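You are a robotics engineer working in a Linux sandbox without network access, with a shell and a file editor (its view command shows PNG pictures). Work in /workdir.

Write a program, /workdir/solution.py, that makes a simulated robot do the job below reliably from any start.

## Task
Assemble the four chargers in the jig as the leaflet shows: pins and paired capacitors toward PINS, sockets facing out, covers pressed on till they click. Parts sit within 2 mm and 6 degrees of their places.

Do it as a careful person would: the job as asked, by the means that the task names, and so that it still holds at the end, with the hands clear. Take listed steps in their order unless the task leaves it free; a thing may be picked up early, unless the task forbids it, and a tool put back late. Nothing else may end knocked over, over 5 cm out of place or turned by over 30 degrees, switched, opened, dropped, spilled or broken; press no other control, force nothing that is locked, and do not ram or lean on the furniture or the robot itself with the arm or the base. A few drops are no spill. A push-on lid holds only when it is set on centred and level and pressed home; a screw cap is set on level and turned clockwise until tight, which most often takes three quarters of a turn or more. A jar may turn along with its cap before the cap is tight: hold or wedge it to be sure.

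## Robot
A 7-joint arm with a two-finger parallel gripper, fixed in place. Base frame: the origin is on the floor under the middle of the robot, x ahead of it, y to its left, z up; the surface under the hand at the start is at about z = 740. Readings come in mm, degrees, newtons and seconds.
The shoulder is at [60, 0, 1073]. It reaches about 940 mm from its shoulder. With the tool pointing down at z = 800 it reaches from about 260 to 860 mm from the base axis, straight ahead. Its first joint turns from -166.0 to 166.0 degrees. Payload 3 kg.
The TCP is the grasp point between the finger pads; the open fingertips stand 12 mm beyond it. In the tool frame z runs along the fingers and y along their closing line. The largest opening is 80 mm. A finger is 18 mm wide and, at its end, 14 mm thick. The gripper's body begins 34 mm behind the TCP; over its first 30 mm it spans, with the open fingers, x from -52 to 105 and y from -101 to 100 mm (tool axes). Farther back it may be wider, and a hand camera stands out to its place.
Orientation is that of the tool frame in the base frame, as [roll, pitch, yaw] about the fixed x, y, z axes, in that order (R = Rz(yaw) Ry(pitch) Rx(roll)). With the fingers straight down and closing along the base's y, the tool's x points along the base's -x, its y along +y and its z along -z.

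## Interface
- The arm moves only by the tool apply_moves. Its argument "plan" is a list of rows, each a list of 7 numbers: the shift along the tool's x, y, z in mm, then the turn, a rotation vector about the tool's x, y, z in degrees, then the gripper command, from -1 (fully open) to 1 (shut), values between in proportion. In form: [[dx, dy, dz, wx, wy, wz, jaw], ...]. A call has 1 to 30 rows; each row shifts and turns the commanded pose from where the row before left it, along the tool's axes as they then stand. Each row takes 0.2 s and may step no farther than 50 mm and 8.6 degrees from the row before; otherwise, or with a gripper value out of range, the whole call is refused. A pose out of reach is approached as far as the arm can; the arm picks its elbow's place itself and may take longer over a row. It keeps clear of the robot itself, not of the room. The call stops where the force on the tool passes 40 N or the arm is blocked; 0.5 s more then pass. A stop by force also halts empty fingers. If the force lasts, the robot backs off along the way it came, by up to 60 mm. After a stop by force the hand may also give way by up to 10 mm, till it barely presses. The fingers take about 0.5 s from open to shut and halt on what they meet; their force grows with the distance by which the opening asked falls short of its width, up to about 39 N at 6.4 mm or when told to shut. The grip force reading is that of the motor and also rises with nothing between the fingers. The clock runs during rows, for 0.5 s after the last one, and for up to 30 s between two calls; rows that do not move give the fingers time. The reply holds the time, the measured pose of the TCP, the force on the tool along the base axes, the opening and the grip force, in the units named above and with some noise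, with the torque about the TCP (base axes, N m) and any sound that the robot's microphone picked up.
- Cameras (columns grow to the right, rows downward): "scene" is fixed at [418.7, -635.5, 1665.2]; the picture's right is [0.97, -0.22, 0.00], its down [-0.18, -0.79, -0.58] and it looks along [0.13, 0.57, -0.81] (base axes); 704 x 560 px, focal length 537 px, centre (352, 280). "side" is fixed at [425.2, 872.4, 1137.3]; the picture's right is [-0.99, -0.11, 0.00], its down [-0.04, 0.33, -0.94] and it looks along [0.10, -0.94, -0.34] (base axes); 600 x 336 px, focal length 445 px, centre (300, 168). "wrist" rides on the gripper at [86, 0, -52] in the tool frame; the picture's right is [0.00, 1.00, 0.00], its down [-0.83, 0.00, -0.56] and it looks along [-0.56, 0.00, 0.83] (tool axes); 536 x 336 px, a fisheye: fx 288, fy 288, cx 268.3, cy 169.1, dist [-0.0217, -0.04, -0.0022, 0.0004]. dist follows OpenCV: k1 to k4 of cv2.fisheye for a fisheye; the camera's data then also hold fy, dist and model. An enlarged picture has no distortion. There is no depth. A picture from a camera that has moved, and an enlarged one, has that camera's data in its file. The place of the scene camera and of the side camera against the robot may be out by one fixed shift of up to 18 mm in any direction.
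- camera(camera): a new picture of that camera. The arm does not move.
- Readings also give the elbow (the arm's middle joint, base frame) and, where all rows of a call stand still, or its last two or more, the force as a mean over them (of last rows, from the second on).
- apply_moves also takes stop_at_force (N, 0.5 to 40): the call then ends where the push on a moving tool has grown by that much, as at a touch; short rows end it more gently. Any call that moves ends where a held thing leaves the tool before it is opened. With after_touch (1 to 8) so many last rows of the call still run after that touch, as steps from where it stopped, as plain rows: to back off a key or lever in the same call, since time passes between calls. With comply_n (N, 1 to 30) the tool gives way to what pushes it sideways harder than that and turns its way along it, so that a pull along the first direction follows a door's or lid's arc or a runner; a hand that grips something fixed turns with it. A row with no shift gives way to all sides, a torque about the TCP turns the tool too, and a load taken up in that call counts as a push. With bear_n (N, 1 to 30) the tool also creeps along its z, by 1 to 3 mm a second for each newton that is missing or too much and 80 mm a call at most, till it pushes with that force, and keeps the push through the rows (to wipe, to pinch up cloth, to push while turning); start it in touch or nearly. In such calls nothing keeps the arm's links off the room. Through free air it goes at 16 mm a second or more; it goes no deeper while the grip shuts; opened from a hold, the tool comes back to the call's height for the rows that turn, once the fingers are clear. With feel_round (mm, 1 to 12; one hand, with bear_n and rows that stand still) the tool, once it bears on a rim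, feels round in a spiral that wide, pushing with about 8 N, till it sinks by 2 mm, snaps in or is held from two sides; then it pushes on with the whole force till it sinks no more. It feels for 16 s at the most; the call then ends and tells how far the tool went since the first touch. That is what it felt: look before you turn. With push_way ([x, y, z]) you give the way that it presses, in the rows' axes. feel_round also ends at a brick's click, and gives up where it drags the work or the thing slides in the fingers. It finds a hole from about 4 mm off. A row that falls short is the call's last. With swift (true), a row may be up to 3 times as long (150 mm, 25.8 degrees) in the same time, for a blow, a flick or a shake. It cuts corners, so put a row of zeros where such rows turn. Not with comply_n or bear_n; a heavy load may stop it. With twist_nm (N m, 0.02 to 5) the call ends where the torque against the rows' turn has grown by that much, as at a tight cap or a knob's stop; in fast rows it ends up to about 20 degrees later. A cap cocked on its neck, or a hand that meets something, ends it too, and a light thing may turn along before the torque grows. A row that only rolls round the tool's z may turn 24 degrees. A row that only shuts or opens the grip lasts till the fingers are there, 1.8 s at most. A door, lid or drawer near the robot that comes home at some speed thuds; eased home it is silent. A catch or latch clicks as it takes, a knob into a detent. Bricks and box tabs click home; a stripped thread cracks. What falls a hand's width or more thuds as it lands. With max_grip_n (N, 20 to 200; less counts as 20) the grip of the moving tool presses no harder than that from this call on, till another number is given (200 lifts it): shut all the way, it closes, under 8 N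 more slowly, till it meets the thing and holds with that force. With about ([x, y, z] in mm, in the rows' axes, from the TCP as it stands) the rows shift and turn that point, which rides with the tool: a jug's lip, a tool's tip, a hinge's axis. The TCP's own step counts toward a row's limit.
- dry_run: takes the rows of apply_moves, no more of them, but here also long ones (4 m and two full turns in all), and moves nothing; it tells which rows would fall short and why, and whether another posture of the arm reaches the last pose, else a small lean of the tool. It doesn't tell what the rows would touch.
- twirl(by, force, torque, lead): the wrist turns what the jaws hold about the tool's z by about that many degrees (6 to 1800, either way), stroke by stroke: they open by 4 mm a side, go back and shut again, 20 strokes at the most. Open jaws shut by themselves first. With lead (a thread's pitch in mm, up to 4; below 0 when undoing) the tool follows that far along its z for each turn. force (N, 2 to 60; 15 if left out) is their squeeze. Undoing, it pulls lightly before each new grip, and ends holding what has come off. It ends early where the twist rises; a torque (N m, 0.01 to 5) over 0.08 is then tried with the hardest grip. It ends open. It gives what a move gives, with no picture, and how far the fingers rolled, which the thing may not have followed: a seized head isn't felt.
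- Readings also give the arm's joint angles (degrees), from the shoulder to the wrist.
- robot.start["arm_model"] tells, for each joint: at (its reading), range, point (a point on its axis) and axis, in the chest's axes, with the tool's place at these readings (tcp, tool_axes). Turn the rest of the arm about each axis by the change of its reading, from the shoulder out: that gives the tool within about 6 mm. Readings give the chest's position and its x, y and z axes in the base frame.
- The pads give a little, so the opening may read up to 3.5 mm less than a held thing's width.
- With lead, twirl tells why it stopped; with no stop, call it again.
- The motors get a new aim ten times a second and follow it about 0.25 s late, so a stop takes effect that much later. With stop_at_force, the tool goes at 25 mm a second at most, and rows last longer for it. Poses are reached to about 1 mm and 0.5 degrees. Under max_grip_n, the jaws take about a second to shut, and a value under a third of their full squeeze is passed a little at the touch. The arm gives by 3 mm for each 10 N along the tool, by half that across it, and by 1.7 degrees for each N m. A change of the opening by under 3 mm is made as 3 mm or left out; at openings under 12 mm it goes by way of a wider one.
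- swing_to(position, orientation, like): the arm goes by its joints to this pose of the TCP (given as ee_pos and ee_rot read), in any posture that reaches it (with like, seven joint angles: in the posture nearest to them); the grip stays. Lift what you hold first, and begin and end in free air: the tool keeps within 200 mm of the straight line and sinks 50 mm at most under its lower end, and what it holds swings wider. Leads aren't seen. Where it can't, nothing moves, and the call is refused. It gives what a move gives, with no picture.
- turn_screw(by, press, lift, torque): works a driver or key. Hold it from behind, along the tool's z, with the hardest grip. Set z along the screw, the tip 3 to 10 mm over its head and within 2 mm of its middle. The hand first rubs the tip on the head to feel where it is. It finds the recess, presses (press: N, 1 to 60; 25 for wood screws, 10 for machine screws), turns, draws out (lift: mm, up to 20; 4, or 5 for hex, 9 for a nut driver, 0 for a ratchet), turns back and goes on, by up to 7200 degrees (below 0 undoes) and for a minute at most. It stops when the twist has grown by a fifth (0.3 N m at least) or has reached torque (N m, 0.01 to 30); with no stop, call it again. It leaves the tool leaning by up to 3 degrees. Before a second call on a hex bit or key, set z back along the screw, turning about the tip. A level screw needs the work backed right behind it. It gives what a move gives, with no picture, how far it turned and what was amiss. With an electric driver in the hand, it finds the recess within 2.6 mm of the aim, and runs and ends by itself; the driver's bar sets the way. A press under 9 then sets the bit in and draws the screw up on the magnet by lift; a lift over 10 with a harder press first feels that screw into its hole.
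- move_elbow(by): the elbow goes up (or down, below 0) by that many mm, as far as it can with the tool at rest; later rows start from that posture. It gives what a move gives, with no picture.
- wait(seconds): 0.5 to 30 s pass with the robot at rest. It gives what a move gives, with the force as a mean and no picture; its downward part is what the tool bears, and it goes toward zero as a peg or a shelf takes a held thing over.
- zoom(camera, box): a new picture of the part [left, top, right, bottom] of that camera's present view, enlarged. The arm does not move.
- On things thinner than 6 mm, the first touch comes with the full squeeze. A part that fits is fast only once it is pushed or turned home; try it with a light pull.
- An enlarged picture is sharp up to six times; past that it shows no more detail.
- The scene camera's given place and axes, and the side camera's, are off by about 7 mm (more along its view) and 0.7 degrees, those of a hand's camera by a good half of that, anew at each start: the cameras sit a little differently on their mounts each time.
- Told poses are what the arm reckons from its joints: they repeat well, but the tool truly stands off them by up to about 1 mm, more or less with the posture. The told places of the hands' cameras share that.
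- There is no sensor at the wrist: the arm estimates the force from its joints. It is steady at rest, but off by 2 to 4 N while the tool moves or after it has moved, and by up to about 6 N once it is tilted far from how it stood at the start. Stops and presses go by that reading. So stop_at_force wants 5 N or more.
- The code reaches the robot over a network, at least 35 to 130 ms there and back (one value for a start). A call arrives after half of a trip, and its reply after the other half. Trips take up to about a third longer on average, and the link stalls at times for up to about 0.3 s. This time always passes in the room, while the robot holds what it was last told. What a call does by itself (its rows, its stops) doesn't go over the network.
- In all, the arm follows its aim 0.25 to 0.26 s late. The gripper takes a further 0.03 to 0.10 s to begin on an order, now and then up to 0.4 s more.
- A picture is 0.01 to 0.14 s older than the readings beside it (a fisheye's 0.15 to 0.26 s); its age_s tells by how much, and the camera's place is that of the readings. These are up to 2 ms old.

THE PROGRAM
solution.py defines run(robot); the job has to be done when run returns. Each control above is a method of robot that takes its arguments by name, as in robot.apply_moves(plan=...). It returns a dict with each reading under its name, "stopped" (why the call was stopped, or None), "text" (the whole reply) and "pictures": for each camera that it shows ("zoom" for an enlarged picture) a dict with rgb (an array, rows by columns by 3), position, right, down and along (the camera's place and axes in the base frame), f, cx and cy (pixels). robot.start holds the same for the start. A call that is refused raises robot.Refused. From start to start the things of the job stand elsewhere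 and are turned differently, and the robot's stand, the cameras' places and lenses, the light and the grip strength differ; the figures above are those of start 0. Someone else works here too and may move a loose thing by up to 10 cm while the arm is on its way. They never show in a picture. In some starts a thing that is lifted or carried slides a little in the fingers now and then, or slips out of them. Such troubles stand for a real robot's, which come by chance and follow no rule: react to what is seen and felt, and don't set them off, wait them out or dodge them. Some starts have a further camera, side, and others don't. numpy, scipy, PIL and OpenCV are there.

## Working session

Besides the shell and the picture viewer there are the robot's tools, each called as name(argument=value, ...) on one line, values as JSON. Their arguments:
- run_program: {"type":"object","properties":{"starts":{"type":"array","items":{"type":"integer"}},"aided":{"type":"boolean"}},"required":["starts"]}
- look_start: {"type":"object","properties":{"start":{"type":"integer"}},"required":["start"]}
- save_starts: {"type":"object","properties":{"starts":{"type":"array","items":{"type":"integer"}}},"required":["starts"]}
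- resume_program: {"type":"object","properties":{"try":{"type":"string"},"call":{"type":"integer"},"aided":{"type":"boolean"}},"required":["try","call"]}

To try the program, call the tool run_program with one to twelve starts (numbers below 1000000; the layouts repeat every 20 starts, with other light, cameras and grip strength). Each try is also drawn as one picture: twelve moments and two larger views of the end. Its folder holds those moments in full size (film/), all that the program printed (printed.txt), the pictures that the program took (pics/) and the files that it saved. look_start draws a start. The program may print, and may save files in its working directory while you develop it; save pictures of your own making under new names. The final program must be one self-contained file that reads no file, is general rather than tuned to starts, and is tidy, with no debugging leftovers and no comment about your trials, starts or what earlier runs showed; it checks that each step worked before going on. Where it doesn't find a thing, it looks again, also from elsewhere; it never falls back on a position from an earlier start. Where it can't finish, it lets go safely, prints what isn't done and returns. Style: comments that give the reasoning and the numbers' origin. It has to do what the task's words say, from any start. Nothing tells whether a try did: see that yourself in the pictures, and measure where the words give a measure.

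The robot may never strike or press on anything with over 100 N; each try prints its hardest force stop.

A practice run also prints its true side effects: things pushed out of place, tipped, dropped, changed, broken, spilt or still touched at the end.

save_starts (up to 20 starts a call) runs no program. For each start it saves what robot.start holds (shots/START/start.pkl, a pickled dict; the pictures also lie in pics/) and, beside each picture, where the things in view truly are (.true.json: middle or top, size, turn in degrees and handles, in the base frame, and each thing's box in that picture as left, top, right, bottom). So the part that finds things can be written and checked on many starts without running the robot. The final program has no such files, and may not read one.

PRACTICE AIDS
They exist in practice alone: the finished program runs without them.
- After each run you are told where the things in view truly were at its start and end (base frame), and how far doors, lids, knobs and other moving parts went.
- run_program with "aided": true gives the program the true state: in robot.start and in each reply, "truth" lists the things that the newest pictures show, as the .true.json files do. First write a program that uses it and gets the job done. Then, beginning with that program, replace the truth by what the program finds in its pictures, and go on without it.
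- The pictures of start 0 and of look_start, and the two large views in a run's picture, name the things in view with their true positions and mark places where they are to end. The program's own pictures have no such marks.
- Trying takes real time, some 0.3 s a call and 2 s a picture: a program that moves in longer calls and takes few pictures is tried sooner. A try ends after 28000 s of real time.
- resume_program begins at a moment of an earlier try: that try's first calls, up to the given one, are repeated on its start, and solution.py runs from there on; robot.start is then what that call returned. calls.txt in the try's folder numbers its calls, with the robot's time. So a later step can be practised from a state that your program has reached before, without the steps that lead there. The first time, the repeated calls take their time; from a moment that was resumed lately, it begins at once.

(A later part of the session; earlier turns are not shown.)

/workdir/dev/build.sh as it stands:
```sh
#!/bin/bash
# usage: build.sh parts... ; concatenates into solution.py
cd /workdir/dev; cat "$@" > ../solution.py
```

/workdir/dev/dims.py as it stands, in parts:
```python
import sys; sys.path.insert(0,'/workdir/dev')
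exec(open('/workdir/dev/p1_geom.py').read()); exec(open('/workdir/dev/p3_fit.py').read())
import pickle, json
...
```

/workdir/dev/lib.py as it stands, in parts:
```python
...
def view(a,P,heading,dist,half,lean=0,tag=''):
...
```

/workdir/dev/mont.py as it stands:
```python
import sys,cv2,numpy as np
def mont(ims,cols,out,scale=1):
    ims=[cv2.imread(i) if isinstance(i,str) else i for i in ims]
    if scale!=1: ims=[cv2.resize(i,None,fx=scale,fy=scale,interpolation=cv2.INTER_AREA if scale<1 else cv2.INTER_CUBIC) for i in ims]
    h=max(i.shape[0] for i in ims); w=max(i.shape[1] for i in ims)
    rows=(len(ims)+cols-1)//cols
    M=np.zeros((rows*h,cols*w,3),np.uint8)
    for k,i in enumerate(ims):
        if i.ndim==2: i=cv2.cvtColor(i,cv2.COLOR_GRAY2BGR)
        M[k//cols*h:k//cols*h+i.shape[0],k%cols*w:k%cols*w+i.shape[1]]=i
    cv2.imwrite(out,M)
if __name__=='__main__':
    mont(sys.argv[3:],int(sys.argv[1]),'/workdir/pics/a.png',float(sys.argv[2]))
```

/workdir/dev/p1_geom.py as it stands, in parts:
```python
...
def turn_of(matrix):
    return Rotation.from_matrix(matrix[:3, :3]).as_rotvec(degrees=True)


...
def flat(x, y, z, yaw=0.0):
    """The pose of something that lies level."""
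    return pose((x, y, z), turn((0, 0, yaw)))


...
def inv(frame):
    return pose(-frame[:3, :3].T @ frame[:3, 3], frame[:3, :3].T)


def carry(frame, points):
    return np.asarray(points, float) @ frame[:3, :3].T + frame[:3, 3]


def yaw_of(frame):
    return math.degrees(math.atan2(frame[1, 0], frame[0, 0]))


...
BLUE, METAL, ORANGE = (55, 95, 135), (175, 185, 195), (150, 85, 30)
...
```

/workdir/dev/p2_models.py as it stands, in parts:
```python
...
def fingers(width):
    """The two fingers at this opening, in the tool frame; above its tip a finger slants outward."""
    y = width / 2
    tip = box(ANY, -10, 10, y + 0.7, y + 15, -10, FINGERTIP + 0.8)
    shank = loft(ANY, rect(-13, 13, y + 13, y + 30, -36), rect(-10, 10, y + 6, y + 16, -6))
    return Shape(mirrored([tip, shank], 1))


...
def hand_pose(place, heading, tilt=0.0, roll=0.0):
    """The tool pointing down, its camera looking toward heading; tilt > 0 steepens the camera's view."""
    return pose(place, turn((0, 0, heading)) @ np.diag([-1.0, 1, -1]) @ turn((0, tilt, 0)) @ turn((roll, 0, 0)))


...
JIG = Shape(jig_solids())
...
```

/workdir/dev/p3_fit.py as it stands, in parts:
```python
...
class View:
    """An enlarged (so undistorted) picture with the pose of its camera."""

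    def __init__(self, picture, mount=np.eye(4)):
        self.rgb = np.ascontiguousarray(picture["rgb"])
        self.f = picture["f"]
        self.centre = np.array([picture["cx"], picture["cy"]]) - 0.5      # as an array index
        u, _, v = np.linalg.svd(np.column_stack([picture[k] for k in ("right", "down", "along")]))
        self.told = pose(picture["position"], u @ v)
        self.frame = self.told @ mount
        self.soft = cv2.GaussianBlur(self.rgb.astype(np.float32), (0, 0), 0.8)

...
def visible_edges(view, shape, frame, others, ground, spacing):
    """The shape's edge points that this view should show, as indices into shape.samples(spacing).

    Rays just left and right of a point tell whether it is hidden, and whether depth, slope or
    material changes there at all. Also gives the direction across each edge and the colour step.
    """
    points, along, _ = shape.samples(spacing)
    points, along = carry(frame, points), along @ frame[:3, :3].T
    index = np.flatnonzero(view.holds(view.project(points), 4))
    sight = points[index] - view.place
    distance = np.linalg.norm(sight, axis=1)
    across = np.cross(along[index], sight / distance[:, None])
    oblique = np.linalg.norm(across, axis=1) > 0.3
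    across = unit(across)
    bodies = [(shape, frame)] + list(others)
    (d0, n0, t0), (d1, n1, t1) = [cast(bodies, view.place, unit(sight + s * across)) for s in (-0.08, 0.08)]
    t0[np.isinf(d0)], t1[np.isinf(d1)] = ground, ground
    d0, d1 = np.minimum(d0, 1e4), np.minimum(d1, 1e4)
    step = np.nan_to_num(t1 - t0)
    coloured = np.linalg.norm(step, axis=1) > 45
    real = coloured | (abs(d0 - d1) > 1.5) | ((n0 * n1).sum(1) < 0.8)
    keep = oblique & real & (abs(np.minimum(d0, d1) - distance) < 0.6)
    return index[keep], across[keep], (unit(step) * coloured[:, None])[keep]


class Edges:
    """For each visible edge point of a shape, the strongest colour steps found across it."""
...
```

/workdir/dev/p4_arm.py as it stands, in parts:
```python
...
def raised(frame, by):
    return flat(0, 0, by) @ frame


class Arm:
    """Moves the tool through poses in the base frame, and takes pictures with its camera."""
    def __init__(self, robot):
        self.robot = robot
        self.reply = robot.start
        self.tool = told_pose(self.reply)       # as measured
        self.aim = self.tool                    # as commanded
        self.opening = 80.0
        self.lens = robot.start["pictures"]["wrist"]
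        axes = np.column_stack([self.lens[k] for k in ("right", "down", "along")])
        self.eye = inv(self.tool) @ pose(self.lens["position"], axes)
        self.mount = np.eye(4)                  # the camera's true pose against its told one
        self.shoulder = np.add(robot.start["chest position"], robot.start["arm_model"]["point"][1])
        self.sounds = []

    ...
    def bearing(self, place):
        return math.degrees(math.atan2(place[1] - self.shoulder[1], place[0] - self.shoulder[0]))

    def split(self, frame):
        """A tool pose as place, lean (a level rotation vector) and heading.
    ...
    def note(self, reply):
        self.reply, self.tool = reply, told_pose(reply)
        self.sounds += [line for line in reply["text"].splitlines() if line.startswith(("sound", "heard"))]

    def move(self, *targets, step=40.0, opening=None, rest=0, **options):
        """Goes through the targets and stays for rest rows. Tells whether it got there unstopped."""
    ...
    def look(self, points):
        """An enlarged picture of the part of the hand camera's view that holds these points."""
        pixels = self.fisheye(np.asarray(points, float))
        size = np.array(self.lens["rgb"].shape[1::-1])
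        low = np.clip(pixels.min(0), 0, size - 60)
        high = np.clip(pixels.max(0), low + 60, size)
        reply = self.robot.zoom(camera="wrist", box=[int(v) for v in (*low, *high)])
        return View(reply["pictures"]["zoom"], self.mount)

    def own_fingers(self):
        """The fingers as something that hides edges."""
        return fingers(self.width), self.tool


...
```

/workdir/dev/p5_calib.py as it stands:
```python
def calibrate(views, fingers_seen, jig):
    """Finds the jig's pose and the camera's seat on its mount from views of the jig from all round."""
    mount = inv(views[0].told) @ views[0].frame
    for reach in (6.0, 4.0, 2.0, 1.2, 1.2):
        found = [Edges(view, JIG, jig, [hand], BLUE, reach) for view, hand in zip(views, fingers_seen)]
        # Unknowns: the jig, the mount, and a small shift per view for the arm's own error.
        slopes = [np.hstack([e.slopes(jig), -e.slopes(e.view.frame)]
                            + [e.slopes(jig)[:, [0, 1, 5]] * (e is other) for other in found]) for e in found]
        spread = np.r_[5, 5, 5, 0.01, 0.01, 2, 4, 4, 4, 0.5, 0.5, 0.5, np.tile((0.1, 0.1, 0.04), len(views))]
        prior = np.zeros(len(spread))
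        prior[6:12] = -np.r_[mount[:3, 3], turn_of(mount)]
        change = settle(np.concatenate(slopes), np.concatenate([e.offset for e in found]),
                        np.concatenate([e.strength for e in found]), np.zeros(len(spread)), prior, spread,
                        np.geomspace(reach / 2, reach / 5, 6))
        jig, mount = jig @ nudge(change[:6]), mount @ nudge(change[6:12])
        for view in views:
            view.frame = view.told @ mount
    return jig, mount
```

View /workdir/start0/pics/000_scene.png

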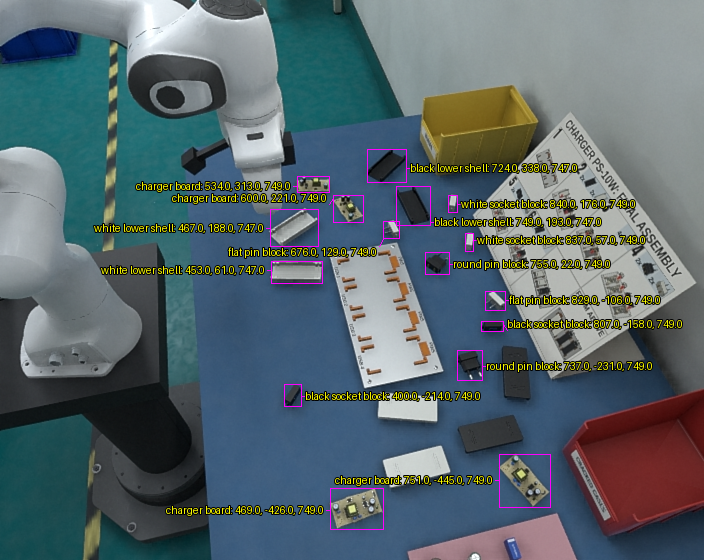

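```bash
cd /workdir; ls runs runs/009_start0; tail -22 runs/009_start0/printed.txt; tail -25 runs/009_start0/calls.txt
```

```text
runs:
002_start0
003_start0
004_start0
005_start0
006_start0
007_start0
008_start0
009_start0

runs/009_start0:
calls.txt
d001_part.png
d002_hover.png
d003_in.png
d004_after.png
d005_part.png
d006_hover.png
d007_in.png
d008_after.png
d009_part.png
d010_hover.png
d011_in.png
d012_after.png
d013_part.png
d014_hover.png
d015_in.png
d016_after.png
d017_part.png
d018_hover.png
d019_in.png
d020_after.png
d021_part.png
d022_hover.png
d023_in.png
d024_after.png
d025_part.png
d026_hover.png
d027_in.png
d028_after.png
d029_part.png
d030_hover.png
d031_in.png
d032_after.png
d033_part.png
d034_hover.png
d035_in.png
d036_after.png
film
film.png
pics
printed.txt
solution.py
after [-0.44, 0.57, 0.45, -0.26, 0.86, 0.3] 0.694975668228627
== white cover
part [596.6, -282.96, 739.43, -0.0, 0.0, -17.37] 0.6663309270872286
at grip [-0.26, -0.17, -0.37, -0.0, -0.0, 0.03] [0.0, -0.5, 0.0]
gripped 45.1 38.8 [-0.2, -0.5, -0.1] [-0.17, -0.2, -0.17, -0.1, -0.0, 0.03]
hover 45.1 [0.6, 1.2, -0.2]
held [-0.62, -0.51, -0.07, -0.18, 0.26, 0.06] 0.6855381806643823
jig [0.31, -0.14, 0.19, 0.0, 0.0, 0.0] 0.9003173831902388
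shell [-0.43, -0.46, -0.09, 0.06, 0.02, 0.08] 0.6565215885572633
  servo [ 0.88 -0.09 -0.8   0.04 -0.25 -0.21] [0. 0. 0. 0. 0. 0.]
  servo [-0.32  0.51 -1.    0.04 -0.25 -0.21] [ 0.79 -0.08  0.    0.    0.   -0.19]
  servo [ 0.58 -0.09 -1.1   0.04 -0.25  0.29] [ 0.5   0.38  0.    0.    0.   -0.38]
  servo [-0.52  0.21 -1.    0.04 -0.25  0.29] [ 1.01  0.3   0.    0.    0.   -0.12]
  z 6 [-0.35, 0.01, -6.99, 0.04, 0.25, -0.21] [0.3, -0.3, -0.8] [0.03, 0.06, 0.22] 45.1 None []
  z 3 [0.36, 0.2, -3.3, 0.04, 0.25, -0.21] [0.3, -0.9, 0.7] [0.14, 0.06, 0.12] 45.1 None []
  z 1 [0.46, 0.5, -1.9, 0.04, 0.25, -0.21] [0.3, -0.5, 0.9] [0.18, 0.01, 0.17] 45.1 None []
  z -1 [-0.04, 0.59, -1.69, 0.04, 0.15, -0.21] [-0.3, -0.9, 5.3] [0.2, 0.03, 0.19] 45.1 None []
  z -3 [-0.83, 0.09, -1.49, 0.04, 0.15, -0.11] [-1.4, -1.2, 9.9] [0.18, 0.08, 0.18] 45.1 None []
  z -5 [-1.23, 0.08, -1.39, 0.04, 0.05, -0.11] [-1.5, -1.3, 14.0] [0.16, 0.08, 0.18] 45.1 None []
  z -7 [-1.33, -0.02, -1.19, 0.04, -0.05, -0.21] [-3.4, 0.0, 18.6] [0.18, 0.07, 0.2] 45.1 None []
  z -9 [-0.43, 0.19, -0.69, 0.04, 0.15, -0.11] [-5.4, -1.4, 20.8] [0.21, 0.24, 0.16] 45.1 None []
after [-0.2, 0.93, 0.69, -0.03, -0.48, 0.03] 0.6147607824892966
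158 245.5 s apply_moves
159 245.6 s zoom
160 247.7 s apply_moves
161 247.8 s zoom
162 250.3 s apply_moves
163 251.7 s apply_moves
164 255.5 s apply_moves
165 255.6 s zoom
166 257.2 s apply_moves
167 258.3 s apply_moves
168 259.3 s apply_moves
169 260.3 s apply_moves
170 262.4 s apply_moves
171 263.8 s apply_moves
172 265.2 s apply_moves
173 266.6 s apply_moves
174 268.0 s apply_moves
175 269.4 s apply_moves
176 270.9 s apply_moves
177 272.3 s apply_moves
178 272.4 s zoom
179 273.2 s apply_moves
180 274.6 s apply_moves
181 276.2 s apply_moves
182 276.4 s zoom
```

```bash
cd /workdir; cat > solution.py <<'EOF'
import numpy as np
def run(robot):
    def P(tag,r):
        print(tag, r['ee_pos'], r['force'], r['width'], r['stopped'], {k:r[k] for k in r if k not in ('text','pictures','ee_pos','ee_rot','force','wrist_torque','width','finger_force','stopped','time','joint angles','elbow','chest position','chest axes','truth')})
        print('   ', [l for l in r['text'].split('\n') if not l.startswith(('time','ee_','force','wrist','width','finger','joint','elbow','chest'))])
    print(robot.start['text'])
    for k in range(9):
        r=robot.apply_moves(plan=[[0,0,1,0,0,0,1],[0,0,1,0,0,0,1],[0,0,0,0,0,0,1],[0,0,0,0,0,0,1]]); P(k,r)
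        if r['stopped']: break
    robot.zoom(camera='wrist',box=[168,100,368,300])
EOF
```

```text
(no output)
```

resume_program(try="009_start0", call=172)

```text
start 0: the program ran to its end; ended at 278 s after 10 calls; force stops 2, the hardest at 40 N; side effects: ch cover0 is still touched; picture: runs/010_start0/film.png
truly, at the start (base frame, mm): white lower shell middle [453.0, 61.0, 747.0], turned -104.0 degrees; charger board middle [600.0, 221.0, 749.0], turned 16.0 degrees; flat pin block middle [676.0, 129.0, 749.0], turned 96.0 degrees; white socket block middle [840.0, 176.0, 749.0], turned -115.0 degrees; white lower shell middle [467.0, 188.0, 747.0], turned -60.0 degrees; charger board middle [469.0, -426.0, 749.0], turned -84.0 degrees; flat pin block middle [829.0, -106.0, 749.0], turned 112.0 degrees; white socket block middle [837.0, 57.0, 749.0], turned 65.0 degrees; black lower shell middle [724.0, 338.0, 747.0], turned -51.0 degrees; charger board middle [534.0, 313.0, 749.0], turned 79.0 degrees; round pin block middle [755.0, 22.0, 749.0], turned -56.0 degrees; black socket block middle [807.0, -158.0, 749.0], turned 168.0 degrees; black lower shell middle [749.0, 193.0, 747.0], turned 4.0 degrees; charger board middle [751.0, -445.0, 749.0], turned -157.0 degrees; round pin block middle [737.0, -231.0, 749.0], turned -176.0 degrees; black socket block middle [400.0, -214.0, 749.0], turned -131.0 degrees
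truly, at the end (base frame, mm): white lower shell middle [601.0, 38.0, 757.0], turned -90.0 degrees; charger board middle [601.0, 38.0, 761.0], turned -90.0 degrees; flat pin block middle [654.0, 38.0, 762.0], turned -90.0 degrees; white socket block middle [840.0, 176.0, 749.0], turned -115.0 degrees; white lower shell middle [467.0, 188.0, 747.0], turned -60.0 degrees; charger board middle [469.0, -426.0, 749.0], turned -84.0 degrees; flat pin block middle [829.0, -106.0, 749.0], turned 112.0 degrees; white socket block middle [837.0, 57.0, 749.0], turned 65.0 degrees; black lower shell middle [724.0, 338.0, 747.0], turned -51.0 degrees; charger board middle [600.0, -106.0, 761.0], turned -90.0 degrees; round pin block middle [755.0, 22.0, 749.0], turned -56.0 degrees; black socket block middle [555.0, -106.0, 762.0], turned 91.0 degrees; black lower shell middle [600.0, -106.0, 757.0], turned -90.0 degrees; charger board middle [751.0, -445.0, 749.0], turned -157.0 degrees; round pin block middle [665.0, -105.0, 762.0], turned -90.0 degrees; black socket block middle [555.0, 38.0, 762.0], turned 90.0 degrees
rn about the tool's z of": [160.0, -250.0], 'stops so far': '1, the hardest at 40 N'}
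    ['mean force: [-2.05, -1.3, 10.3]', 'stops so far: 1, the hardest at 40 N']
2 [600.4, 38.7, 778.8] [-1.7, -1.2, 14.1] 45.1 None {'mean force': [-1.9, -1.38, 14.28], "joints allow a turn about the tool's z of": [160.0, -250.0], 'stops so far': '1, the hardest at 40 N'}
    ['mean force: [-1.9, -1.38, 14.28]', 'stops so far: 1, the hardest at 40 N']
3 [600.5, 38.6, 778.6] [-3.6, 0.0, 18.8] 45.1 None {'mean force': [-3.66, 0.02, 18.76], "joints allow a turn about the tool's z of": [160.0, -250.0], 'stops so far': '1, the hardest at 40 N'}
    ['mean force: [-3.66, 0.02, 18.76]', 'stops so far: 1, the hardest at 40 N']
4 [599.9, 38.9, 777.6] [-6.1, -2.0, 20.9] 45.1 None {'mean force': [-6.06, -2.08, 20.89], "joints allow a turn about the tool's z of": [160.0, -250.0], 'heard': 'snap', 'stops so far': '1, the hardest at 40 N'}
    ['mean force: [-6.06, -2.08, 20.89]', 'heard: snap', 'stops so far: 1, the hardest at 40 N']
5 [599.9, 38.9, 777.5] [-7.3, -2.3, 26.1] 45.1 None {'mean force': [-7.37, -2.29, 26.26], "joints allow a turn about the tool's z of": [160.0, -250.0], 'stops so far': '1, the hardest at 40 N'}
    ['mean force: [-7.37, -2.29, 26.26]', 'stops so far: 1, the hardest at 40 N']
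6 [599.9, 38.9, 777.5] [-9.2, -2.2, 30.9] 45.1 None {'mean force': [-9.18, -2.33, 30.79], "joints allow a turn about the tool's z of": [160.0, -250.0], 'stops so far': '1, the hardest at 40 N'}
    ['mean force: [-9.18, -2.33, 30.79]', 'stops so far: 1, the hardest at 40 N']
7 [599.9, 39.0, 777.5] [-10.1, -2.4, 33.2] 45.1 None {'mean force': [-10.14, -2.41, 33.24], "joints allow a turn about the tool's z of": [160.0, -250.0], 'stops so far': '1, the hardest at 40 N'}
    ['mean force: [-10.14, -2.41, 33.24]', 'stops so far: 1, the hardest at 40 N']
8 [599.9, 38.8, 777.8] [-5.7, -1.4, 7.5] 45.1 stopped in row 3: the force on the tool passed its limit at 40 N (the readings are from after the stop); the commanded pose is now the measured one {"joints allow a turn about the tool's z of": [160.0, -250.0], 'stops so far': '2, the hardest at 40 N', 'stopped in row 3': 'the force on the tool passed its limit at 40 N (the readings are from after the stop); the commanded pose is now the measured one'}
    ['stops so far: 2, the hardest at 40 N', 'stopped in row 3: the force on the tool passed its limit at 40 N (the readings are from after the stop); the commanded pose is now the measured one']
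```

```bash
cd /workdir; grep -v servo runs/009_start0/printed.txt | cut -c1-170 | head -110; ls runs/010_start0 runs/010_start0/pics | head -20
```

```text
jig [599.54, -69.41, 749.74, -0.01, -0.0, 0.36] mount [-2.99, 1.47, -0.33, -0.07, -0.2, -0.07]
[599.6 -70.  767.9] [-0.4, -0.2, 0.8] 0.0
== white shell
part [451.64, 61.68, 739.75, 0.0, -0.0, -13.5] 0.8548355251924319
at grip [0.08, 0.62, 0.05, 0.2, 0.2, 0.1] [-0.8, -0.3, 0.9]
gripped 45.1 38.8 [-0.5, -0.3, 0.9] [0.08, 0.62, 0.05, 0.1, 0.2, 0.1]
hover 45.1 [-0.2, 0.0, 0.1]
held [0.17, -0.41, 0.02, 0.1, -0.07, 0.09] 0.7430137507907894
jig [0.31, 0.0, 0.04, 0.0, 0.0, 0.02] 0.9240501329980529
  z 4.8 [0.37, -0.34, -4.65, -0.1, 0.04, -0.2] [0.6, 0.0, 0.7] [-0.08, 0.17, 0.04] 45.1 None []
  z 2.8 [0.47, -0.33, -2.75, -0.1, 0.04, -0.2] [0.3, -0.3, 1.0] [-0.11, 0.13, 0.1] 45.1 None []
  z -1.2 [0.17, -0.23, 0.15, -0.0, 0.04, -0.2] [-0.6, -0.5, 4.3] [-0.04, 0.06, 0.11] 45.1 None []
after [0.13, 0.07, -0.11, 0.06, 0.02, -0.14] 0.8030195585672865
== black shell
part [747.95, 193.27, 739.68, -0.0, 0.0, 94.26] 0.7144097285613991
at grip [0.51, -0.61, -0.22, -0.2, 0.1, 0.26] [-0.6, -1.3, -0.5]
gripped 45.1 38.9 [-0.2, -1.4, -0.6] [0.41, -0.52, -0.02, -0.2, 0.1, 0.26]
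hover 45.1 [-0.4, -0.4, -0.6]
held [0.62, -0.3, -0.17, -0.23, 0.22, 0.34] 0.73065577825585
jig [-0.23, -0.07, -0.03, -0.0, 0.0, -0.02] 0.928997010587239
  z 4.8 [-0.66, 0.45, -4.01, -0.18, 0.12, 0.2] [-1.5, 1.0, 0.7] [-0.03, -0.16, 0.17] 45.1 None []
  z 2.8 [-0.66, 0.34, -2.91, -0.18, 0.12, 0.2] [-1.2, 1.1, 1.0] [-0.04, -0.13, 0.19] 45.1 None []
  z -1.2 [-0.54, 0.43, 0.29, -0.08, 0.22, 0.2] [-1.7, 1.0, 3.3] [0.04, -0.12, 0.26] 45.1 None []
after [0.12, -0.44, 0.09, 0.09, -0.18, 0.1] 0.7577842863453751
== board
part [599.21, 221.15, 740.01, 0.0, -0.0, 106.16] 0.6970353596618698
at grip [0.08, -0.63, -0.09, 0.1, 0.2, 0.16] [0.3, -0.6, 0.2]
gripped 17.3 39.0 [0.5, -0.9, 0.2] [0.05, -0.54, -0.09, 0.1, 0.2, 0.16]
hover 17.3 [-0.4, 0.6, -0.4]
held [0.51, -0.47, -0.74, 0.03, -0.23, 0.33] 0.527736133294539
jig [0.45, 0.05, 0.24, 0.0, 0.0, 0.01] 0.8666544506551577
shell [0.05, 0.27, -0.22, 0.06, 0.02, 0.06] 0.7349731694046232
  z 7.8 [-0.19, 0.34, -7.68, 0.02, -0.15, -0.19] [0.9, -0.4, 0.2] [-0.05, 0.08, 0.17] 17.3 None []
  z 5.8 [0.01, 0.34, -5.97, 0.02, -0.15, -0.19] [1.0, -0.4, -0.1] [-0.04, 0.09, 0.15] 17.3 None []
  z -1.2 [0.18, 0.24, 0.63, -0.08, -0.15, -0.19] [0.4, 1.2, 2.8] [-0.12, 0.1, 0.2] 17.3 None []
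after [-0.45, 0.15, -0.33, -0.01, -0.2, 0.06] 0.5298902194148798
== board
part [532.3, 313.42, 740.05, -0.0, -0.0, 169.46] 0.7075128345376217
at grip [-0.92, 1.05, 0.15, 0.0, 0.0, 0.36] [-0.2, -0.8, -0.4]
gripped 17.3 38.8 [-0.8, -1.3, -0.1] [-0.8, 1.13, 0.15, 0.0, 0.0, 0.06]
hover 17.3 [-0.6, -0.5, -0.3]
held [0.3, -0.24, 0.24, 0.05, -0.76, 0.42] 0.6296123587076624
jig [-0.06, 0.21, -0.41, -0.0, -0.0, 0.01] 0.8620301182363915
shell [0.06, -0.49, -0.14, 0.09, -0.18, 0.17] 0.7568367722691305
  z 7.8 [-0.15, -0.39, -7.57, -0.13, 0.08, 0.03] [0.8, 0.5, 0.2] [-0.03, 0.07, 0.09] 17.3 None []
  z 5.8 [-0.14, -0.39, -6.27, -0.13, 0.08, 0.03] [0.3, 0.7, 0.4] [-0.05, 0.07, 0.05] 17.3 None []
  z -1.2 [0.62, -0.08, -0.38, -0.33, 0.48, 0.03] [0.5, 0.0, 5.0] [-0.17, -0.17, 0.24] 17.3 None []
after [-0.07, -0.48, 0.1, -0.21, 0.32, -0.23] 0.648426559374723
== flat pin block
part [682.91, 129.76, 740.26, -0.0, -0.0, -174.12] 0.8091682135309557
at grip [-0.21, 0.22, -1.24, -0.0, -0.3, -0.12] [-1.7, 0.2, 0.3]
gripped 32.9 38.8 [-1.7, 0.2, 0.2] [-0.22, 0.32, -1.24, -0.0, -0.3, -0.12]
hover 32.9 [1.3, -0.3, 0.5]
held [-0.14, -0.31, -0.72, 0.05, -0.72, -0.12] 0.6484723411797092
jig [0.66, -0.02, 0.0, -0.0, -0.0, -0.05] 0.8088745327932788
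shell [0.07, 0.17, -0.18, 0.06, 0.02, -0.08] 0.7353930383696884
  z 9.4 [-0.57, 0.54, -10.84, -0.01, 0.14, 0.05] [-0.1, 0.5, 1.3] [-0.04, 0.11, 0.14] 32.9 None []
time: 157.2
ee_pos: [645.1, 38.1, 777.1]
ee_rot: [-179.9, -0.2, 0.8]
force: [2.1, 1.6, 0.1]
mean force: [0.09, 0.19, 5.98]
wrist_torque: [-0.08, 0.18, 0.05]
width: 32.9
finger_force: 38.5
joint angles: [-23.4, 38.6, 25.8, 116.4, -31.1, 31.5, -156.3]
elbow: [308.1, -69.0, 1274.2]
joints allow a turn about the tool's z of: [330.0, -70.0]
the tool went since the first touch: [-1.2, -1.5, 0.2]
 stopped in row 3: it sank and bears again, or is held from two sides; the commanded pose is now the measured one
  felt [-0.64, 1.14, -0.34, 0.09, 0.94, -0.45]
after [-0.57, -1.03, 0.02, 0.02, -0.34, 0.25] 0.7847615039306413
== round pin block
part [735.23, -212.01, 740.09, 0.0, 0.0, -85.77] 0.6772042239591908
at grip [0.1, 0.18, 0.49, 0.1, 0.2, -0.27] [-1.2, 0.6, 0.5]
gripped 33.1 39.5 [-1.0, 0.7, 0.3] [-0.2, 0.15, 0.09, 0.1, 0.2, -0.27]
hover 33.1 [0.1, 0.7, -0.9]
held [-1.0, -0.61, 0.05, -0.29, 0.19, -0.07] 0.6382932003319242
jig [-0.16, -0.2, 0.03, -0.0, 0.0, 0.07] 0.9153580055389111
shell [-0.09, -0.57, -0.13, 0.09, -0.18, 0.16] 0.6811121069391295
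  z 9.4 [0.04, 0.0, -9.55, -0.03, 0.17, -0.03] [0.7, 0.2, 0.1] [-0.03, 0.01, 0.1] 33.1 None []
  z 7.4 [0.26, -0.41, -7.46, -0.03, 0.17, -0.03] [0.2, 0.4, -1.0] [0.0, 0.05, 0.14] 33.1 None []
  z -1.2 [-0.2, -0.17, 0.05, 0.07, 0.17, -0.03] [-0.1, 0.3, 1.7] [-0.06, 0.02, 0.18] 33.1 None []
after [-0.2, 0.44, 0.02, -0.19, 1.1, 0.04] 0.5923944305303159
== black socket block
part [400.14, -214.06, 740.09, 0.0, -0.0, 139.55] 0.7823999009926957
at grip [-0.02, 0.22, -0.51, 0.1, -0.0, -0.15] [-1.7, 0.3, 0.8]
gripped 32.9 39.0 [-1.9, 0.3, 1.0] [-0.02, 0.22, -0.51, 0.1, -0.0, -0.15]
hover 32.9 [-0.3, -0.4, 0.3]
held [-0.14, -0.07, -0.42, -0.02, -0.71, -0.17] 0.6472780248536172
jig [0.51, 0.38, -0.14, 0.0, -0.0, -0.07] 0.8505920586519056
shell [-0.56, -0.41, -0.08, 0.06, 0.02, 0.09] 0.7900788016381884
  z 9.4 [-0.13, 0.39, -9.76, -0.18, 0.12, -0.05] [0.8, 0.1, 0.4] [0.03, 0.21, 0.03] 32.9 None []
  z 7.4 [0.2, 0.3, -7.37, -0.28, 0.12, -0.05] [0.5, -0.8, 0.4] [0.0, 0.22, 0.04] 32.9 None []
  z -1.2 [0.1, -0.1, -0.17, -0.18, 0.12, -0.05] [0.5, 0.1, 3.6] [-0.02, 0.24, 0.15] 32.9 None []
after [0.1, -0.25, 0.2, -0.15, -0.45, 0.08] 0.7320373021073974
== black socket block
part [806.94, -157.14, 739.9, -0.0, 0.0, 78.97] 0.7885139821422695
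at grip [0.06, 0.54, -0.4, -0.0, -0.1, -0.23] [1.5, -0.2, -0.3]
gripped 33.1 39.1 [1.4, 0.1, -0.2] [0.08, 0.64, -0.3, -0.0, -0.1, -0.23]
hover 33.1 [-0.2, 0.8, -1.0]
held [-0.24, -0.48, 0.46, 0.12, 0.85, 0.17] 0.6746749711028286
jig [0.16, 0.08, 0.06, -0.0, 0.0, 0.06] 0.7852240514052493
shell [-0.13, -0.02, -0.13, 0.09, -0.18, 0.19] 0.5691313389221584
  z 9.4 [-0.03, -0.06, -10.43, -0.04, 0.03, -0.26] [0.1, 0.2, 1.0] [-0.03, 0.13, 0.09] 33.1 None []
  z 7.4 [0.1, 0.24, -8.23, -0.04, -0.07, -0.26] [-0.2, -0.3, 1.3] [0.08, 0.06, 0.18] 33.1 None []
  z -1.2 [0.24, 0.14, -0.74, -0.04, 0.03, -0.26] [-1.1, -0.4, 2.4] [0.09, -0.04, 0.1] 33.1 None []
after [-0.44, 0.57, 0.45, -0.26, 0.86, 0.3] 0.694975668228627
== white cover
part [596.6, -282.96, 739.43, -0.0, 0.0, -17.37] 0.6663309270872286
runs/010_start0:
calls.txt
film
film.png
pics
printed.txt
solution.py

runs/010_start0/pics:
215_zoom.json
215_zoom.png
```

```bash
cd /workdir; ls runs/004_start0/pics; ls pics | head -50
```

```text
000_scene.json
000_scene.png
000_side.json
000_side.png
000_wrist.json
000_wrist.png
002_zoom.json
002_zoom.png
003_zoom.json
003_zoom.png
004_zoom.json
004_zoom.png
005_zoom.json
005_zoom.png
007_wrist.json
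007_wrist.png
008_zoom.json
008_zoom.png
009_zoom.json
009_zoom.png
010_zoom.json
010_zoom.png
011_zoom.json
011_zoom.png
a.png
b.png
m0.png
m12.png
m16.png
m4.png
m8.png
```

```bash
cd /workdir/dev; python3 t_stats.py; python3 - <<'EOF'
import pickle,numpy as np
for i in range(20):
    s=pickle.load(open(f'/workdir/shots/{i}/start.pkl','rb'))
    w=s['pictures']['wrist']
    print(i,s['ee_pos'],s['ee_rot'],s['chest position'],np.round(s['chest axes'][0],3),list(s['pictures']),round(w['f']),w['rgb'].shape)
print({k:(v if k!='pictures' else 0) for k,v in s.items() if k!='text'})
EOF
```

```text
0 gap 24 ['white soc rel-38 rad4 std5 alt6', 'charger b rel-35 rad9 std11 alt16']
1 gap 21 ['round pin rel-47 rad2 std3 alt3']
2 gap 23 ['charger b rel22 rad17 std18 alt99']
3 gap 17 ['flat pin  rel-19 rad15 std16 alt99', 'charger b rel-18 rad7 std8 alt99']
4 gap 23 ['flat pin  rel21 rad5 std6 alt16', 'charger b rel31 rad6 std7 alt11', 'black soc rel11 rad4 std4 alt99', 'charger b rel-51 rad43 std99 alt99']
5 gap 28 ['round pin rel79 rad23 std99 alt23']
6 gap 16 ['round pin rel-75 rad1 std4 alt2', 'charger b rel-55 rad7 std12 alt8']
7 gap 17 ['flat pin  rel-16 rad5 std5 alt20', 'charger b rel4 rad2 std2 alt99', 'black soc rel-25 rad29 std33 alt99', 'charger b rel27 rad9 std10 alt24']
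8 gap 27 ['round pin rel-45 rad18 std27 alt28', 'charger b rel50 rad4 std5 alt4', 'black soc rel-45 rad14 std21 alt21']
9 gap 17 ['black soc rel68 rad19 std99 alt21', 'charger b rel76 rad4 std27 alt4']
10 gap 23 ['black soc rel-24 rad28 std32 alt99']
11 gap 24 ['black low rel77 rad1 std3 alt1']
12 gap 17 ['flat pin  rel38 rad31 std46 alt99']
13 gap 19 []
14 gap 26 ['white low rel-39 rad32 std50 alt99', 'round pin rel79 rad13 std99 alt13', 'black low rel-24 rad9 std9 alt25', 'charger b rel16 rad2 std2 alt6', 'round pin rel35 rad6 std7 alt10']
15 gap 24 ['white soc rel22 rad9 std10 alt36', 'charger b rel47 rad24 std46 alt38']
16 gap 18 ['flat pin  rel66 rad3 std6 alt3', 'black low rel82 rad5 std99 alt5', 'charger b rel9 rad2 std2 alt12']
17 gap 19 ['flat pin  rel-86 rad1 std1 alt1', 'charger b rel42 rad11 std15 alt17']
18 gap 25 ['white soc rel-84 rad3 std99 alt3', 'flat pin  rel84 rad11 std99 alt11', 'charger b rel15 rad12 std13 alt99']
19 gap 20 ['flat pin  rel-25 rad14 std16 alt99', 'white soc rel7 rad24 std24 alt99', 'charger b rel-58 rad14 std32 alt17', 'round pin rel-12 rad1 std1 alt2']
0 [417.9, -3.8, 1070.9] [-180.0, 0.0, -179.7] [-0.1, -0.1, 1073.0] [1. 0. 0.] ['scene', 'wrist', 'side'] 288 (336, 536, 3)
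1 [385.6, 73.9, 1062.3] [-180.0, 0.0, -180.0] [-0.1, -0.2, 1073.0] [1. 0. 0.] ['scene', 'wrist', 'side'] 288 (336, 536, 3)
2 [373.7, -13.1, 1076.4] [179.7, -0.1, -179.9] [-0.1, 0.1, 1073.1] [1. 0. 0.] ['scene', 'wrist', 'side'] 288 (336, 536, 3)
3 [397.0, 279.1, 1087.6] [-180.0, 0.0, 180.0] [0.1, -0.0, 1072.9] [1. 0. 0.] ['scene', 'wrist', 'side'] 288 (336, 536, 3)
4 [389.9, 130.0, 1085.1] [179.9, 0.0, -179.9] [0.0, -0.2, 1073.0] [1. 0. 0.] ['scene', 'wrist', 'side'] 288 (336, 536, 3)
5 [481.2, -64.6, 999.0] [-179.9, 0.1, -180.0] [0.1, 0.1, 1073.1] [1. 0. 0.] ['scene', 'wrist', 'side'] 288 (336, 536, 3)
6 [341.8, 438.8, 1045.7] [-180.0, 0.1, -179.9] [-0.0, 0.1, 1073.0] [1. 0. 0.] ['scene', 'wrist', 'side'] 288 (336, 536, 3)
7 [205.1, 334.9, 1087.9] [-179.9, 0.0, -179.9] [0.2, -0.1, 1073.0] [1. 0. 0.] ['scene', 'wrist', 'side'] 288 (336, 536, 3)
8 [441.8, -231.0, 1026.8] [-180.0, 0.0, -179.9] [0.0, 0.0, 1073.0] [1. 0. 0.] ['scene', 'wrist', 'side'] 288 (336, 536, 3)
9 [481.5, 62.1, 988.1] [179.9, 0.1, 179.9] [0.1, 0.0, 1073.1] [1. 0. 0.] ['scene', 'wrist', 'side'] 288 (336, 536, 3)
10 [322.8, 361.8, 993.9] [180.0, 0.0, 180.0] [-0.1, -0.1, 1073.0] [1. 0. 0.] ['scene', 'wrist', 'side'] 288 (336, 536, 3)
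11 [130.4, -439.8, 997.7] [-179.9, 0.0, 179.9] [0.0, -0.0, 1072.8] [1. 0. 0.] ['scene', 'wrist', 'side'] 288 (336, 536, 3)
12 [388.6, -11.9, 1079.6] [180.0, -0.1, -180.0] [-0.0, -0.0, 1072.9] [1. 0. 0.] ['scene', 'wrist', 'side'] 288 (336, 536, 3)
13 [447.9, -17.6, 1072.5] [-180.0, 0.0, -180.0] [-0.0, -0.1, 1073.1] [1. 0. 0.] ['scene', 'wrist', 'side'] 288 (336, 536, 3)
14 [59.2, 432.4, 1019.9] [180.0, 0.0, 179.9] [0.0, -0.1, 1073.2] [1. 0. 0.] ['scene', 'wrist', 'side'] 288 (336, 536, 3)
15 [422.2, -239.1, 1063.3] [180.0, 0.0, 179.9] [-0.2, 0.1, 1073.0] [1. 0. 0.] ['scene', 'wrist', 'side'] 288 (336, 536, 3)
16 [256.4, 352.3, 1023.7] [-180.0, 0.0, -180.0] [-0.0, 0.0, 1073.1] [1. 0. 0.] ['scene', 'wrist', 'side'] 288 (336, 536, 3)
17 [413.4, 377.8, 1004.9] [-180.0, 0.1, -180.0] [-0.1, -0.0, 1072.8] [1. 0. 0.] ['scene', 'wrist', 'side'] 288 (336, 536, 3)
18 [447.5, 99.6, 1038.5] [180.0, 0.0, -180.0] [-0.1, 0.1, 1072.9] [1. 0. 0.] ['scene', 'wrist', 'side'] 288 (336, 536, 3)
19 [417.1, 373.2, 1008.7] [-180.0, 0.0, -180.0] [0.0, 0.0, 1073.1] [1. 0. 0.] ['scene', 'wrist', 'side'] 288 (336, 536, 3)
{'stopped': None, 'time': 0.0, 'ee_pos': [417.1, 373.2, 1008.7], 'ee_rot': [-180.0, 0.0, -180.0], 'force': [0.0, 0.0, 0.0], 'wrist_torque': [0.0, 0.0, 0.0], 'width': 80.0, 'finger_force': 0.1, 'joint angles': [46.0, -1.0, 0.3, 129.6, 0.0, 51.4, 46.3], 'elbow': [113.1, 56.0, 1389.9], 'chest position': [0.0, 0.0, 1073.1], 'chest axes': [[1.0, 0.0, 0.0], [0.0, 1.0, 0.0], [0.0, 0.0, 1.0]], 'pictures': 0, 'arm_model': {'at': [45.99, -1.02, 0.27, 129.56, 0.0, 51.42, 46.28], 'range': [[-164.0, 164.0], [-99.0, 99.0], [-164.0, 164.0], [6.0, 174.0], [-164.0, 164.0], [-33.0, 179.0], [-209.0, 119.0]], 'point': [[60.0, 0.0, 0.0], [60.0, 0.0, 0.0], [56.1, -4.0, 316.0], [113.1, 55.6, 317.4], [356.3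, 309.7, 142.7], [356.3, 309.7, 142.7], [417.2, 373.3, 35.8]], 'axis': [[0.0, 0.0, 1.0], [-0.7192, 0.6948, 0.0], [-0.0123, -0.0128, 0.9998], [-0.7225, 0.6914, -0.0001], [0.5408, 0.5651, -0.623], [-0.7225, 0.6913, -0.0001], [0.0006, 0.0004, -1.0]], 'slides': [False, False, False, False, False, False, False], 'tcp': [417.3, 373.4, -64.2], 'tool_axes': [[-1.0, 0.0003, -0.0006], [0.0002, 1.0, 0.0004], [0.0006, 0.0004, -1.0]]}}
```

```bash
cd /workdir/dev; df -h /workdir | tail -1; python3 - <<'EOF'
import re
s=open('p3_fit.py').read()
s=s.replace('''    def __init__(self, picture, mount=np.eye(4)):
        self.rgb = np.ascontiguousarray(picture["rgb"])
''','''    def __init__(self, picture, mount, hand):
        self.rgb = np.ascontiguousarray(picture["rgb"])
        self.hand = hand                                                  # the fingers, which hide things
''')
s=s.replace("bodies = [(shape, frame)] + list(others)","bodies = [(shape, frame), view.hand, *others]")
open('p3_fit.py','w').write(s)
s=open('p4_arm.py').read()
s=s.replace('''        return View(reply["pictures"]["zoom"], self.mount)

    def own_fingers(self):
        """The fingers as something that hides edges."""
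        return fingers(self.width), self.tool
''','''        return View(reply["pictures"]["zoom"], self.mount, (fingers(self.width), self.tool))
''')
s=s.replace('''        high = np.clip(pixels.max(0), low + 60, size)
        reply = self.robot.zoom(camera="wrist", box=[int(v) for v in (*low, *high)])
''','''        return self.zoom(*low, *np.clip(pixels.max(0), low + 60, size))

    def zoom(self, *corners):
        reply = self.robot.zoom(camera="wrist", box=[int(v) for v in corners])
''')
s=s.replace('''        self.sounds += [line for line in reply["text"].splitlines() if line.startswith(("sound", "heard"))]''','''        self.sounds += str(reply.get("heard", ""))''').replace("self.sounds = []",'self.sounds = ""')
open('p4_arm.py','w').write(s)
s=open('p5_calib.py').read()
s=s.replace("def calibrate(views, fingers_seen, jig):","def calibrate(views, jig):").replace("[Edges(view, JIG, jig, [hand], BLUE, reach) for view, hand in zip(views, fingers_seen)]","[Edges(view, JIG, jig, (), BLUE, reach) for view in views]")
open('p5_calib.py','w').write(s)
EOF
cat > p6_survey.py <<'EOF'
# ---------------------------------------------------------------------------
# Finding things on the table
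# ---------------------------------------------------------------------------

class Sheet:
    """A level grid of square cells round a frame: columns along its x, rows along its y."""

    def __init__(self, frame, low, high, cell):
        self.frame, self.cell = frame @ flat(*low, 0), cell
        self.size = tuple(int((b - a) / cell) + 1 for a, b in zip(low, high))

    def blank(self, value=0.0):
        return np.full(self.size[::-1], value, np.float32)

    def cells(self, points):
        return carry(inv(self.frame), points)[..., :2] / self.cell

    def place(self, cell):
        return carry(self.frame, (cell[0] * self.cell, cell[1] * self.cell, 0))

    def lay(self, view, image, height=0.0):
        """An image of the view as it falls on the grid at this height over it, and 0 where it ends."""
        lens = np.array([[view.f, 0, view.centre[0]], [0, view.f, view.centre[1]], [0, 0, 1]])
        plane = (inv(view.frame) @ raised(self.frame, height))[:3, [0, 1, 3]] * (self.cell, self.cell, 1)
        return cv2.warpPerspective(image, lens @ plane, self.size, flags=cv2.INTER_LINEAR | cv2.WARP_INVERSE_MAP)


def paint(image, outlines, value=1.0):
    """Fills the convex hull of each set of pixels."""
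    for pixels in outlines:
        cv2.fillConvexPoly(image, cv2.convexHull(np.round(pixels * 16).astype(np.int32)), value, shift=4)
    return image


def spot_jig(view, level_z):
    """Where the pattern of the jig's orange guides matches a wide view best, and how well (-1 to 1)."""
    redness = (view.soft[..., 0] - view.soft[..., 2]) / (view.soft.sum(2) + 30)
    small = Sheet(np.eye(4), (-81, -171), (93, 171), 3.0)
    pattern = small.blank(-0.6)
    paint(pattern, [small.cells(JIG.corners[-1])], 0.0)
    paint(pattern, [small.cells(corners) for corners in JIG.corners[:-1]], 1.0)
    pattern = cv2.GaussianBlur(pattern, (0, 0), 1)
    best = (-1.0, None)
    for yaw in range(0, 360, 2):
        sheet = Sheet(flat(*view.place[:2], level_z, yaw), (-480, -480), (480, 480), 3.0)
        scores = cv2.matchTemplate(cv2.GaussianBlur(sheet.lay(view, redness, 3), (0, 0), 1) + 1e-3 * (np.indices(sheet.size).sum(0) % 2).astype(np.float32),
                                   pattern, cv2.TM_CCOEFF_NORMED)
        _, score, _, corner = cv2.minMaxLoc(scores)
        if score > best[0]:
            best = score, flat(*sheet.place(corner), yaw) @ inv(small.frame)
    return best
EOF
cat > x2.py <<'EOF'
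import pickle
def f6(F): return np.r_[F[:3,3],turn_of(F)].round(2).tolist()
def lookout(a,bearing,radius,z):
    T=hand_pose((0,0,0),bearing+180,34)
    T[:3,3]=carry(flat(*a.shoulder[:2],z,bearing),(radius,0,0))-(T@a.eye)[:3,3]
    return T
def run(robot):
    np.set_printoptions(suppress=True,precision=2)
    a=Arm(robot); out={}
    b=a.bearing(a.tool[:3,3])
    ok=a.move(lookout(a,b,520,740+400),opening=0,rest=2)
    v=a.zoom(0,0,536,336); s,jig=spot_jig(v,750); print('spot',ok,round(s,2),f6(jig),v.rgb.shape,v.f)
    out['wide']=v
    views=[]
    for h,t in ((180,0),(90,0),(0,-10),(-80,0),(0,25)):
        T=hand_pose((0,0,0),yaw_of(jig)+h,t); T[:3,3]=jig[:3,3]-(T@a.eye)[:3,3]-(T@a.eye)[:3,2]*200
        ok=a.move(T,rest=2); views.append(a.look(carry(jig,[(x,y,0) for x in(-70,80) for y in (-80,80)])))
        if not ok: print('cal fail',h,t,a.reply['text'][-200:])
    jig,a.mount=calibrate(views,jig); print('jig',f6(jig),'mount',f6(a.mount))
    out['cal']=views; out['jig']=jig; out['mount']=a.mount
    b=a.bearing(jig[:3,3]); views=[]
    for r,d in [(400,x) for x in (-57,-19,19,57)]+[(760,x) for x in (42,21,0,-21,-42)]:
        ok=a.move(lookout(a,b+d,r,jig[2,3]+290),rest=2)
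        if not ok: print('fail',r,d,a.reply['text'][-200:])
        views+=[a.zoom(0,14,308,322),a.zoom(228,14,536,322)]
    out['survey']=views
    def plain(v): return dict(rgb=cv2.imencode('.png',v.rgb)[1],f=v.f,centre=v.centre,told=v.told,tool=v.hand[1])
    pickle.dump(dict(jig=jig,mount=a.mount,wide=plain(out['wide']),cal=[plain(v) for v in out['cal']],survey=[plain(v) for v in views]),open('survey.pkl','wb'))
EOF
./build.sh p1_geom.py p2_models.py p3_fit.py p4_arm.py p5_calib.py p6_survey.py x2.py
```

```text
/dev/vda        252G  1.7G   80G   2% /
```

run_program(starts=[14])

```text
start 14: the program ran to its end; ended at 57 s after 40 calls; force stops 0; side effects: none; picture: runs/011_start14/film.png
truly, at the start (base frame, mm): white lower shell middle [310.0, 596.0, 747.0], turned -42.0 degrees; charger board middle [122.0, 513.0, 749.0], turned -51.0 degrees; flat pin block middle [639.0, 458.0, 749.0], turned -166.0 degrees; white socket block middle [410.0, 350.0, 749.0], turned -5.0 degrees; white lower shell middle [242.0, 846.0, 747.0], turned 129.0 degrees; charger board middle [637.0, 75.0, 749.0], turned 86.0 degrees; flat pin block middle [552.0, 547.0, 749.0], turned 129.0 degrees; white socket block middle [606.0, 563.0, 749.0], turned 124.0 degrees; black lower shell middle [415.0, 677.0, 747.0], turned -43.0 degrees; charger board middle [232.0, 681.0, 749.0], turned -156.0 degrees; round pin block middle [744.0, 472.0, 749.0], turned 22.0 degrees; black socket block middle [460.0, 615.0, 749.0], turned 132.0 degrees; black lower shell middle [333.0, 766.0, 747.0], turned -44.0 degrees; charger board middle [811.0, 230.0, 749.0], turned 123.0 degrees; round pin block middle [531.0, 672.0, 749.0], turned -1.0 degrees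; black socket block middle [331.0, 361.0, 749.0], turned -94.0 degrees
truly, at the end (base frame, mm): white lower shell middle [310.0, 596.0, 747.0], turned -42.0 degrees; charger board middle [122.0, 513.0, 749.0], turned -51.0 degrees; flat pin block middle [639.0, 458.0, 749.0], turned -166.0 degrees; white socket block middle [410.0, 350.0, 749.0], turned -5.0 degrees; white lower shell middle [242.0, 846.0, 747.0], turned 129.0 degrees; charger board middle [637.0, 75.0, 749.0], turned 86.0 degrees; flat pin block middle [552.0, 547.0, 749.0], turned 129.0 degrees; white socket block middle [606.0, 563.0, 749.0], turned 124.0 degrees; black lower shell middle [415.0, 677.0, 747.0], turned -43.0 degrees; charger board middle [232.0, 681.0, 749.0], turned -156.0 degrees; round pin block middle [744.0, 472.0, 749.0], turned 22.0 degrees; black socket block middle [460.0, 615.0, 749.0], turned 132.0 degrees; black lower shell middle [333.0, 766.0, 747.0], turned -44.0 degrees; charger board middle [811.0, 230.0, 749.0], turned 123.0 degrees; round pin block middle [531.0, 672.0, 749.0], turned -1.0 degrees; black socket block middle [331.0, 361.0, 749.0], turned -94.0 degrees
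spot True 0.74 [458.96, 451.79, 750.0, 0.0, 0.0, 40.0] (536, 536, 3) 124.9
jig [459.39, 455.91, 750.94, -0.04, -0.01, 41.32] mount [-1.69, 2.29, -1.17, 0.23, 0.75, 1.52]
fail 760 42 ; short by 8.0 mm and 0.0 degrees)
joints allow a turn about the tool's z of: [140.0, -190.0]
chest position: [0.0, -0.1, 1073.2]
chest axes: [[1.0, -0.0001, 0.0], [0.0001, 1.0, 0.0], [0.0, 0.0, 1.0]]
fail 760 21  short by 25.0 mm and 2.0 degrees)
joints allow a turn about the tool's z of: [130.0, -190.0]
chest position: [0.0, -0.1, 1073.2]
chest axes: [[1.0, -0.0001, 0.0], [0.0001, 1.0, 0.0], [0.0, 0.0, 1.0]]
fail 760 0  short by 36.0 mm and 3.0 degrees)
joints allow a turn about the tool's z of: [140.0, -190.0]
chest position: [0.0, -0.1, 1073.2]
chest axes: [[1.0, -0.0001, 0.0], [0.0001, 1.0, 0.0], [0.0, 0.0, 1.0]]
fail 760 -21  short by 25.0 mm and 2.0 degrees)
joints allow a turn about the tool's z of: [140.0, -190.0]
chest position: [0.0, -0.1, 1073.2]
chest axes: [[1.0, -0.0001, 0.0], [0.0001, 1.0, 0.0], [0.0, 0.0, 1.0]]
fail 760 -42  short by 12.0 mm and 1.0 degrees)
joints allow a turn about the tool's z of: [140.0, -190.0]
chest position: [0.0, -0.1, 1073.2]
chest axes: [[1.0, -0.0001, 0.0], [0.0001, 1.0, 0.0], [0.0, 0.0, 1.0]]
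```

```bash
cd /workdir; python3 dev/mont.py 4 0.45 runs/011_start14/film/*.png; ls runs/011_start14/film runs/011_start14/pics | tr '\n' ' '
```

```text
runs/011_start14/film: 00_0s.png 01_7s.png 02_13s.png 03_21s.png 04_28s.png 05_34s.png 06_34s.png 07_41s.png 08_47s.png 09_52s.png 10_57s.png 11_57s.png  runs/011_start14/pics: 000_scene.json 000_scene.png 000_side.json 000_side.png 000_wrist.json 000_wrist.png 004_zoom.json 004_zoom.png 007_zoom.json 007_zoom.png 009_zoom.json 009_zoom.png 012_zoom.json 012_zoom.png 014_zoom.json 014_zoom.png 017_zoom.json 017_zoom.png 020_zoom.json 020_zoom.png 021_zoom.json 021_zoom.png 023_zoom.json 023_zoom.png 024_zoom.json 024_zoom.png 027_zoom.json 027_zoom.png 028_zoom.json 028_zoom.png 030_zoom.json 030_zoom.png 031_zoom.json 031_zoom.png 034_zoom.json 034_zoom.png 035_zoom.json 035_zoom.png 037_zoom.json 037_zoom.png 038_zoom.json 038_zoom.png 041_zoom.json 041_zoom.png 042_zoom.json 042_zoom.png 044_zoom.json 044_zoom.png 045_zoom.json 045_zoom.png 048_zoom.json 048_zoom.png 049_zoom.json 049_zoom.png 
```

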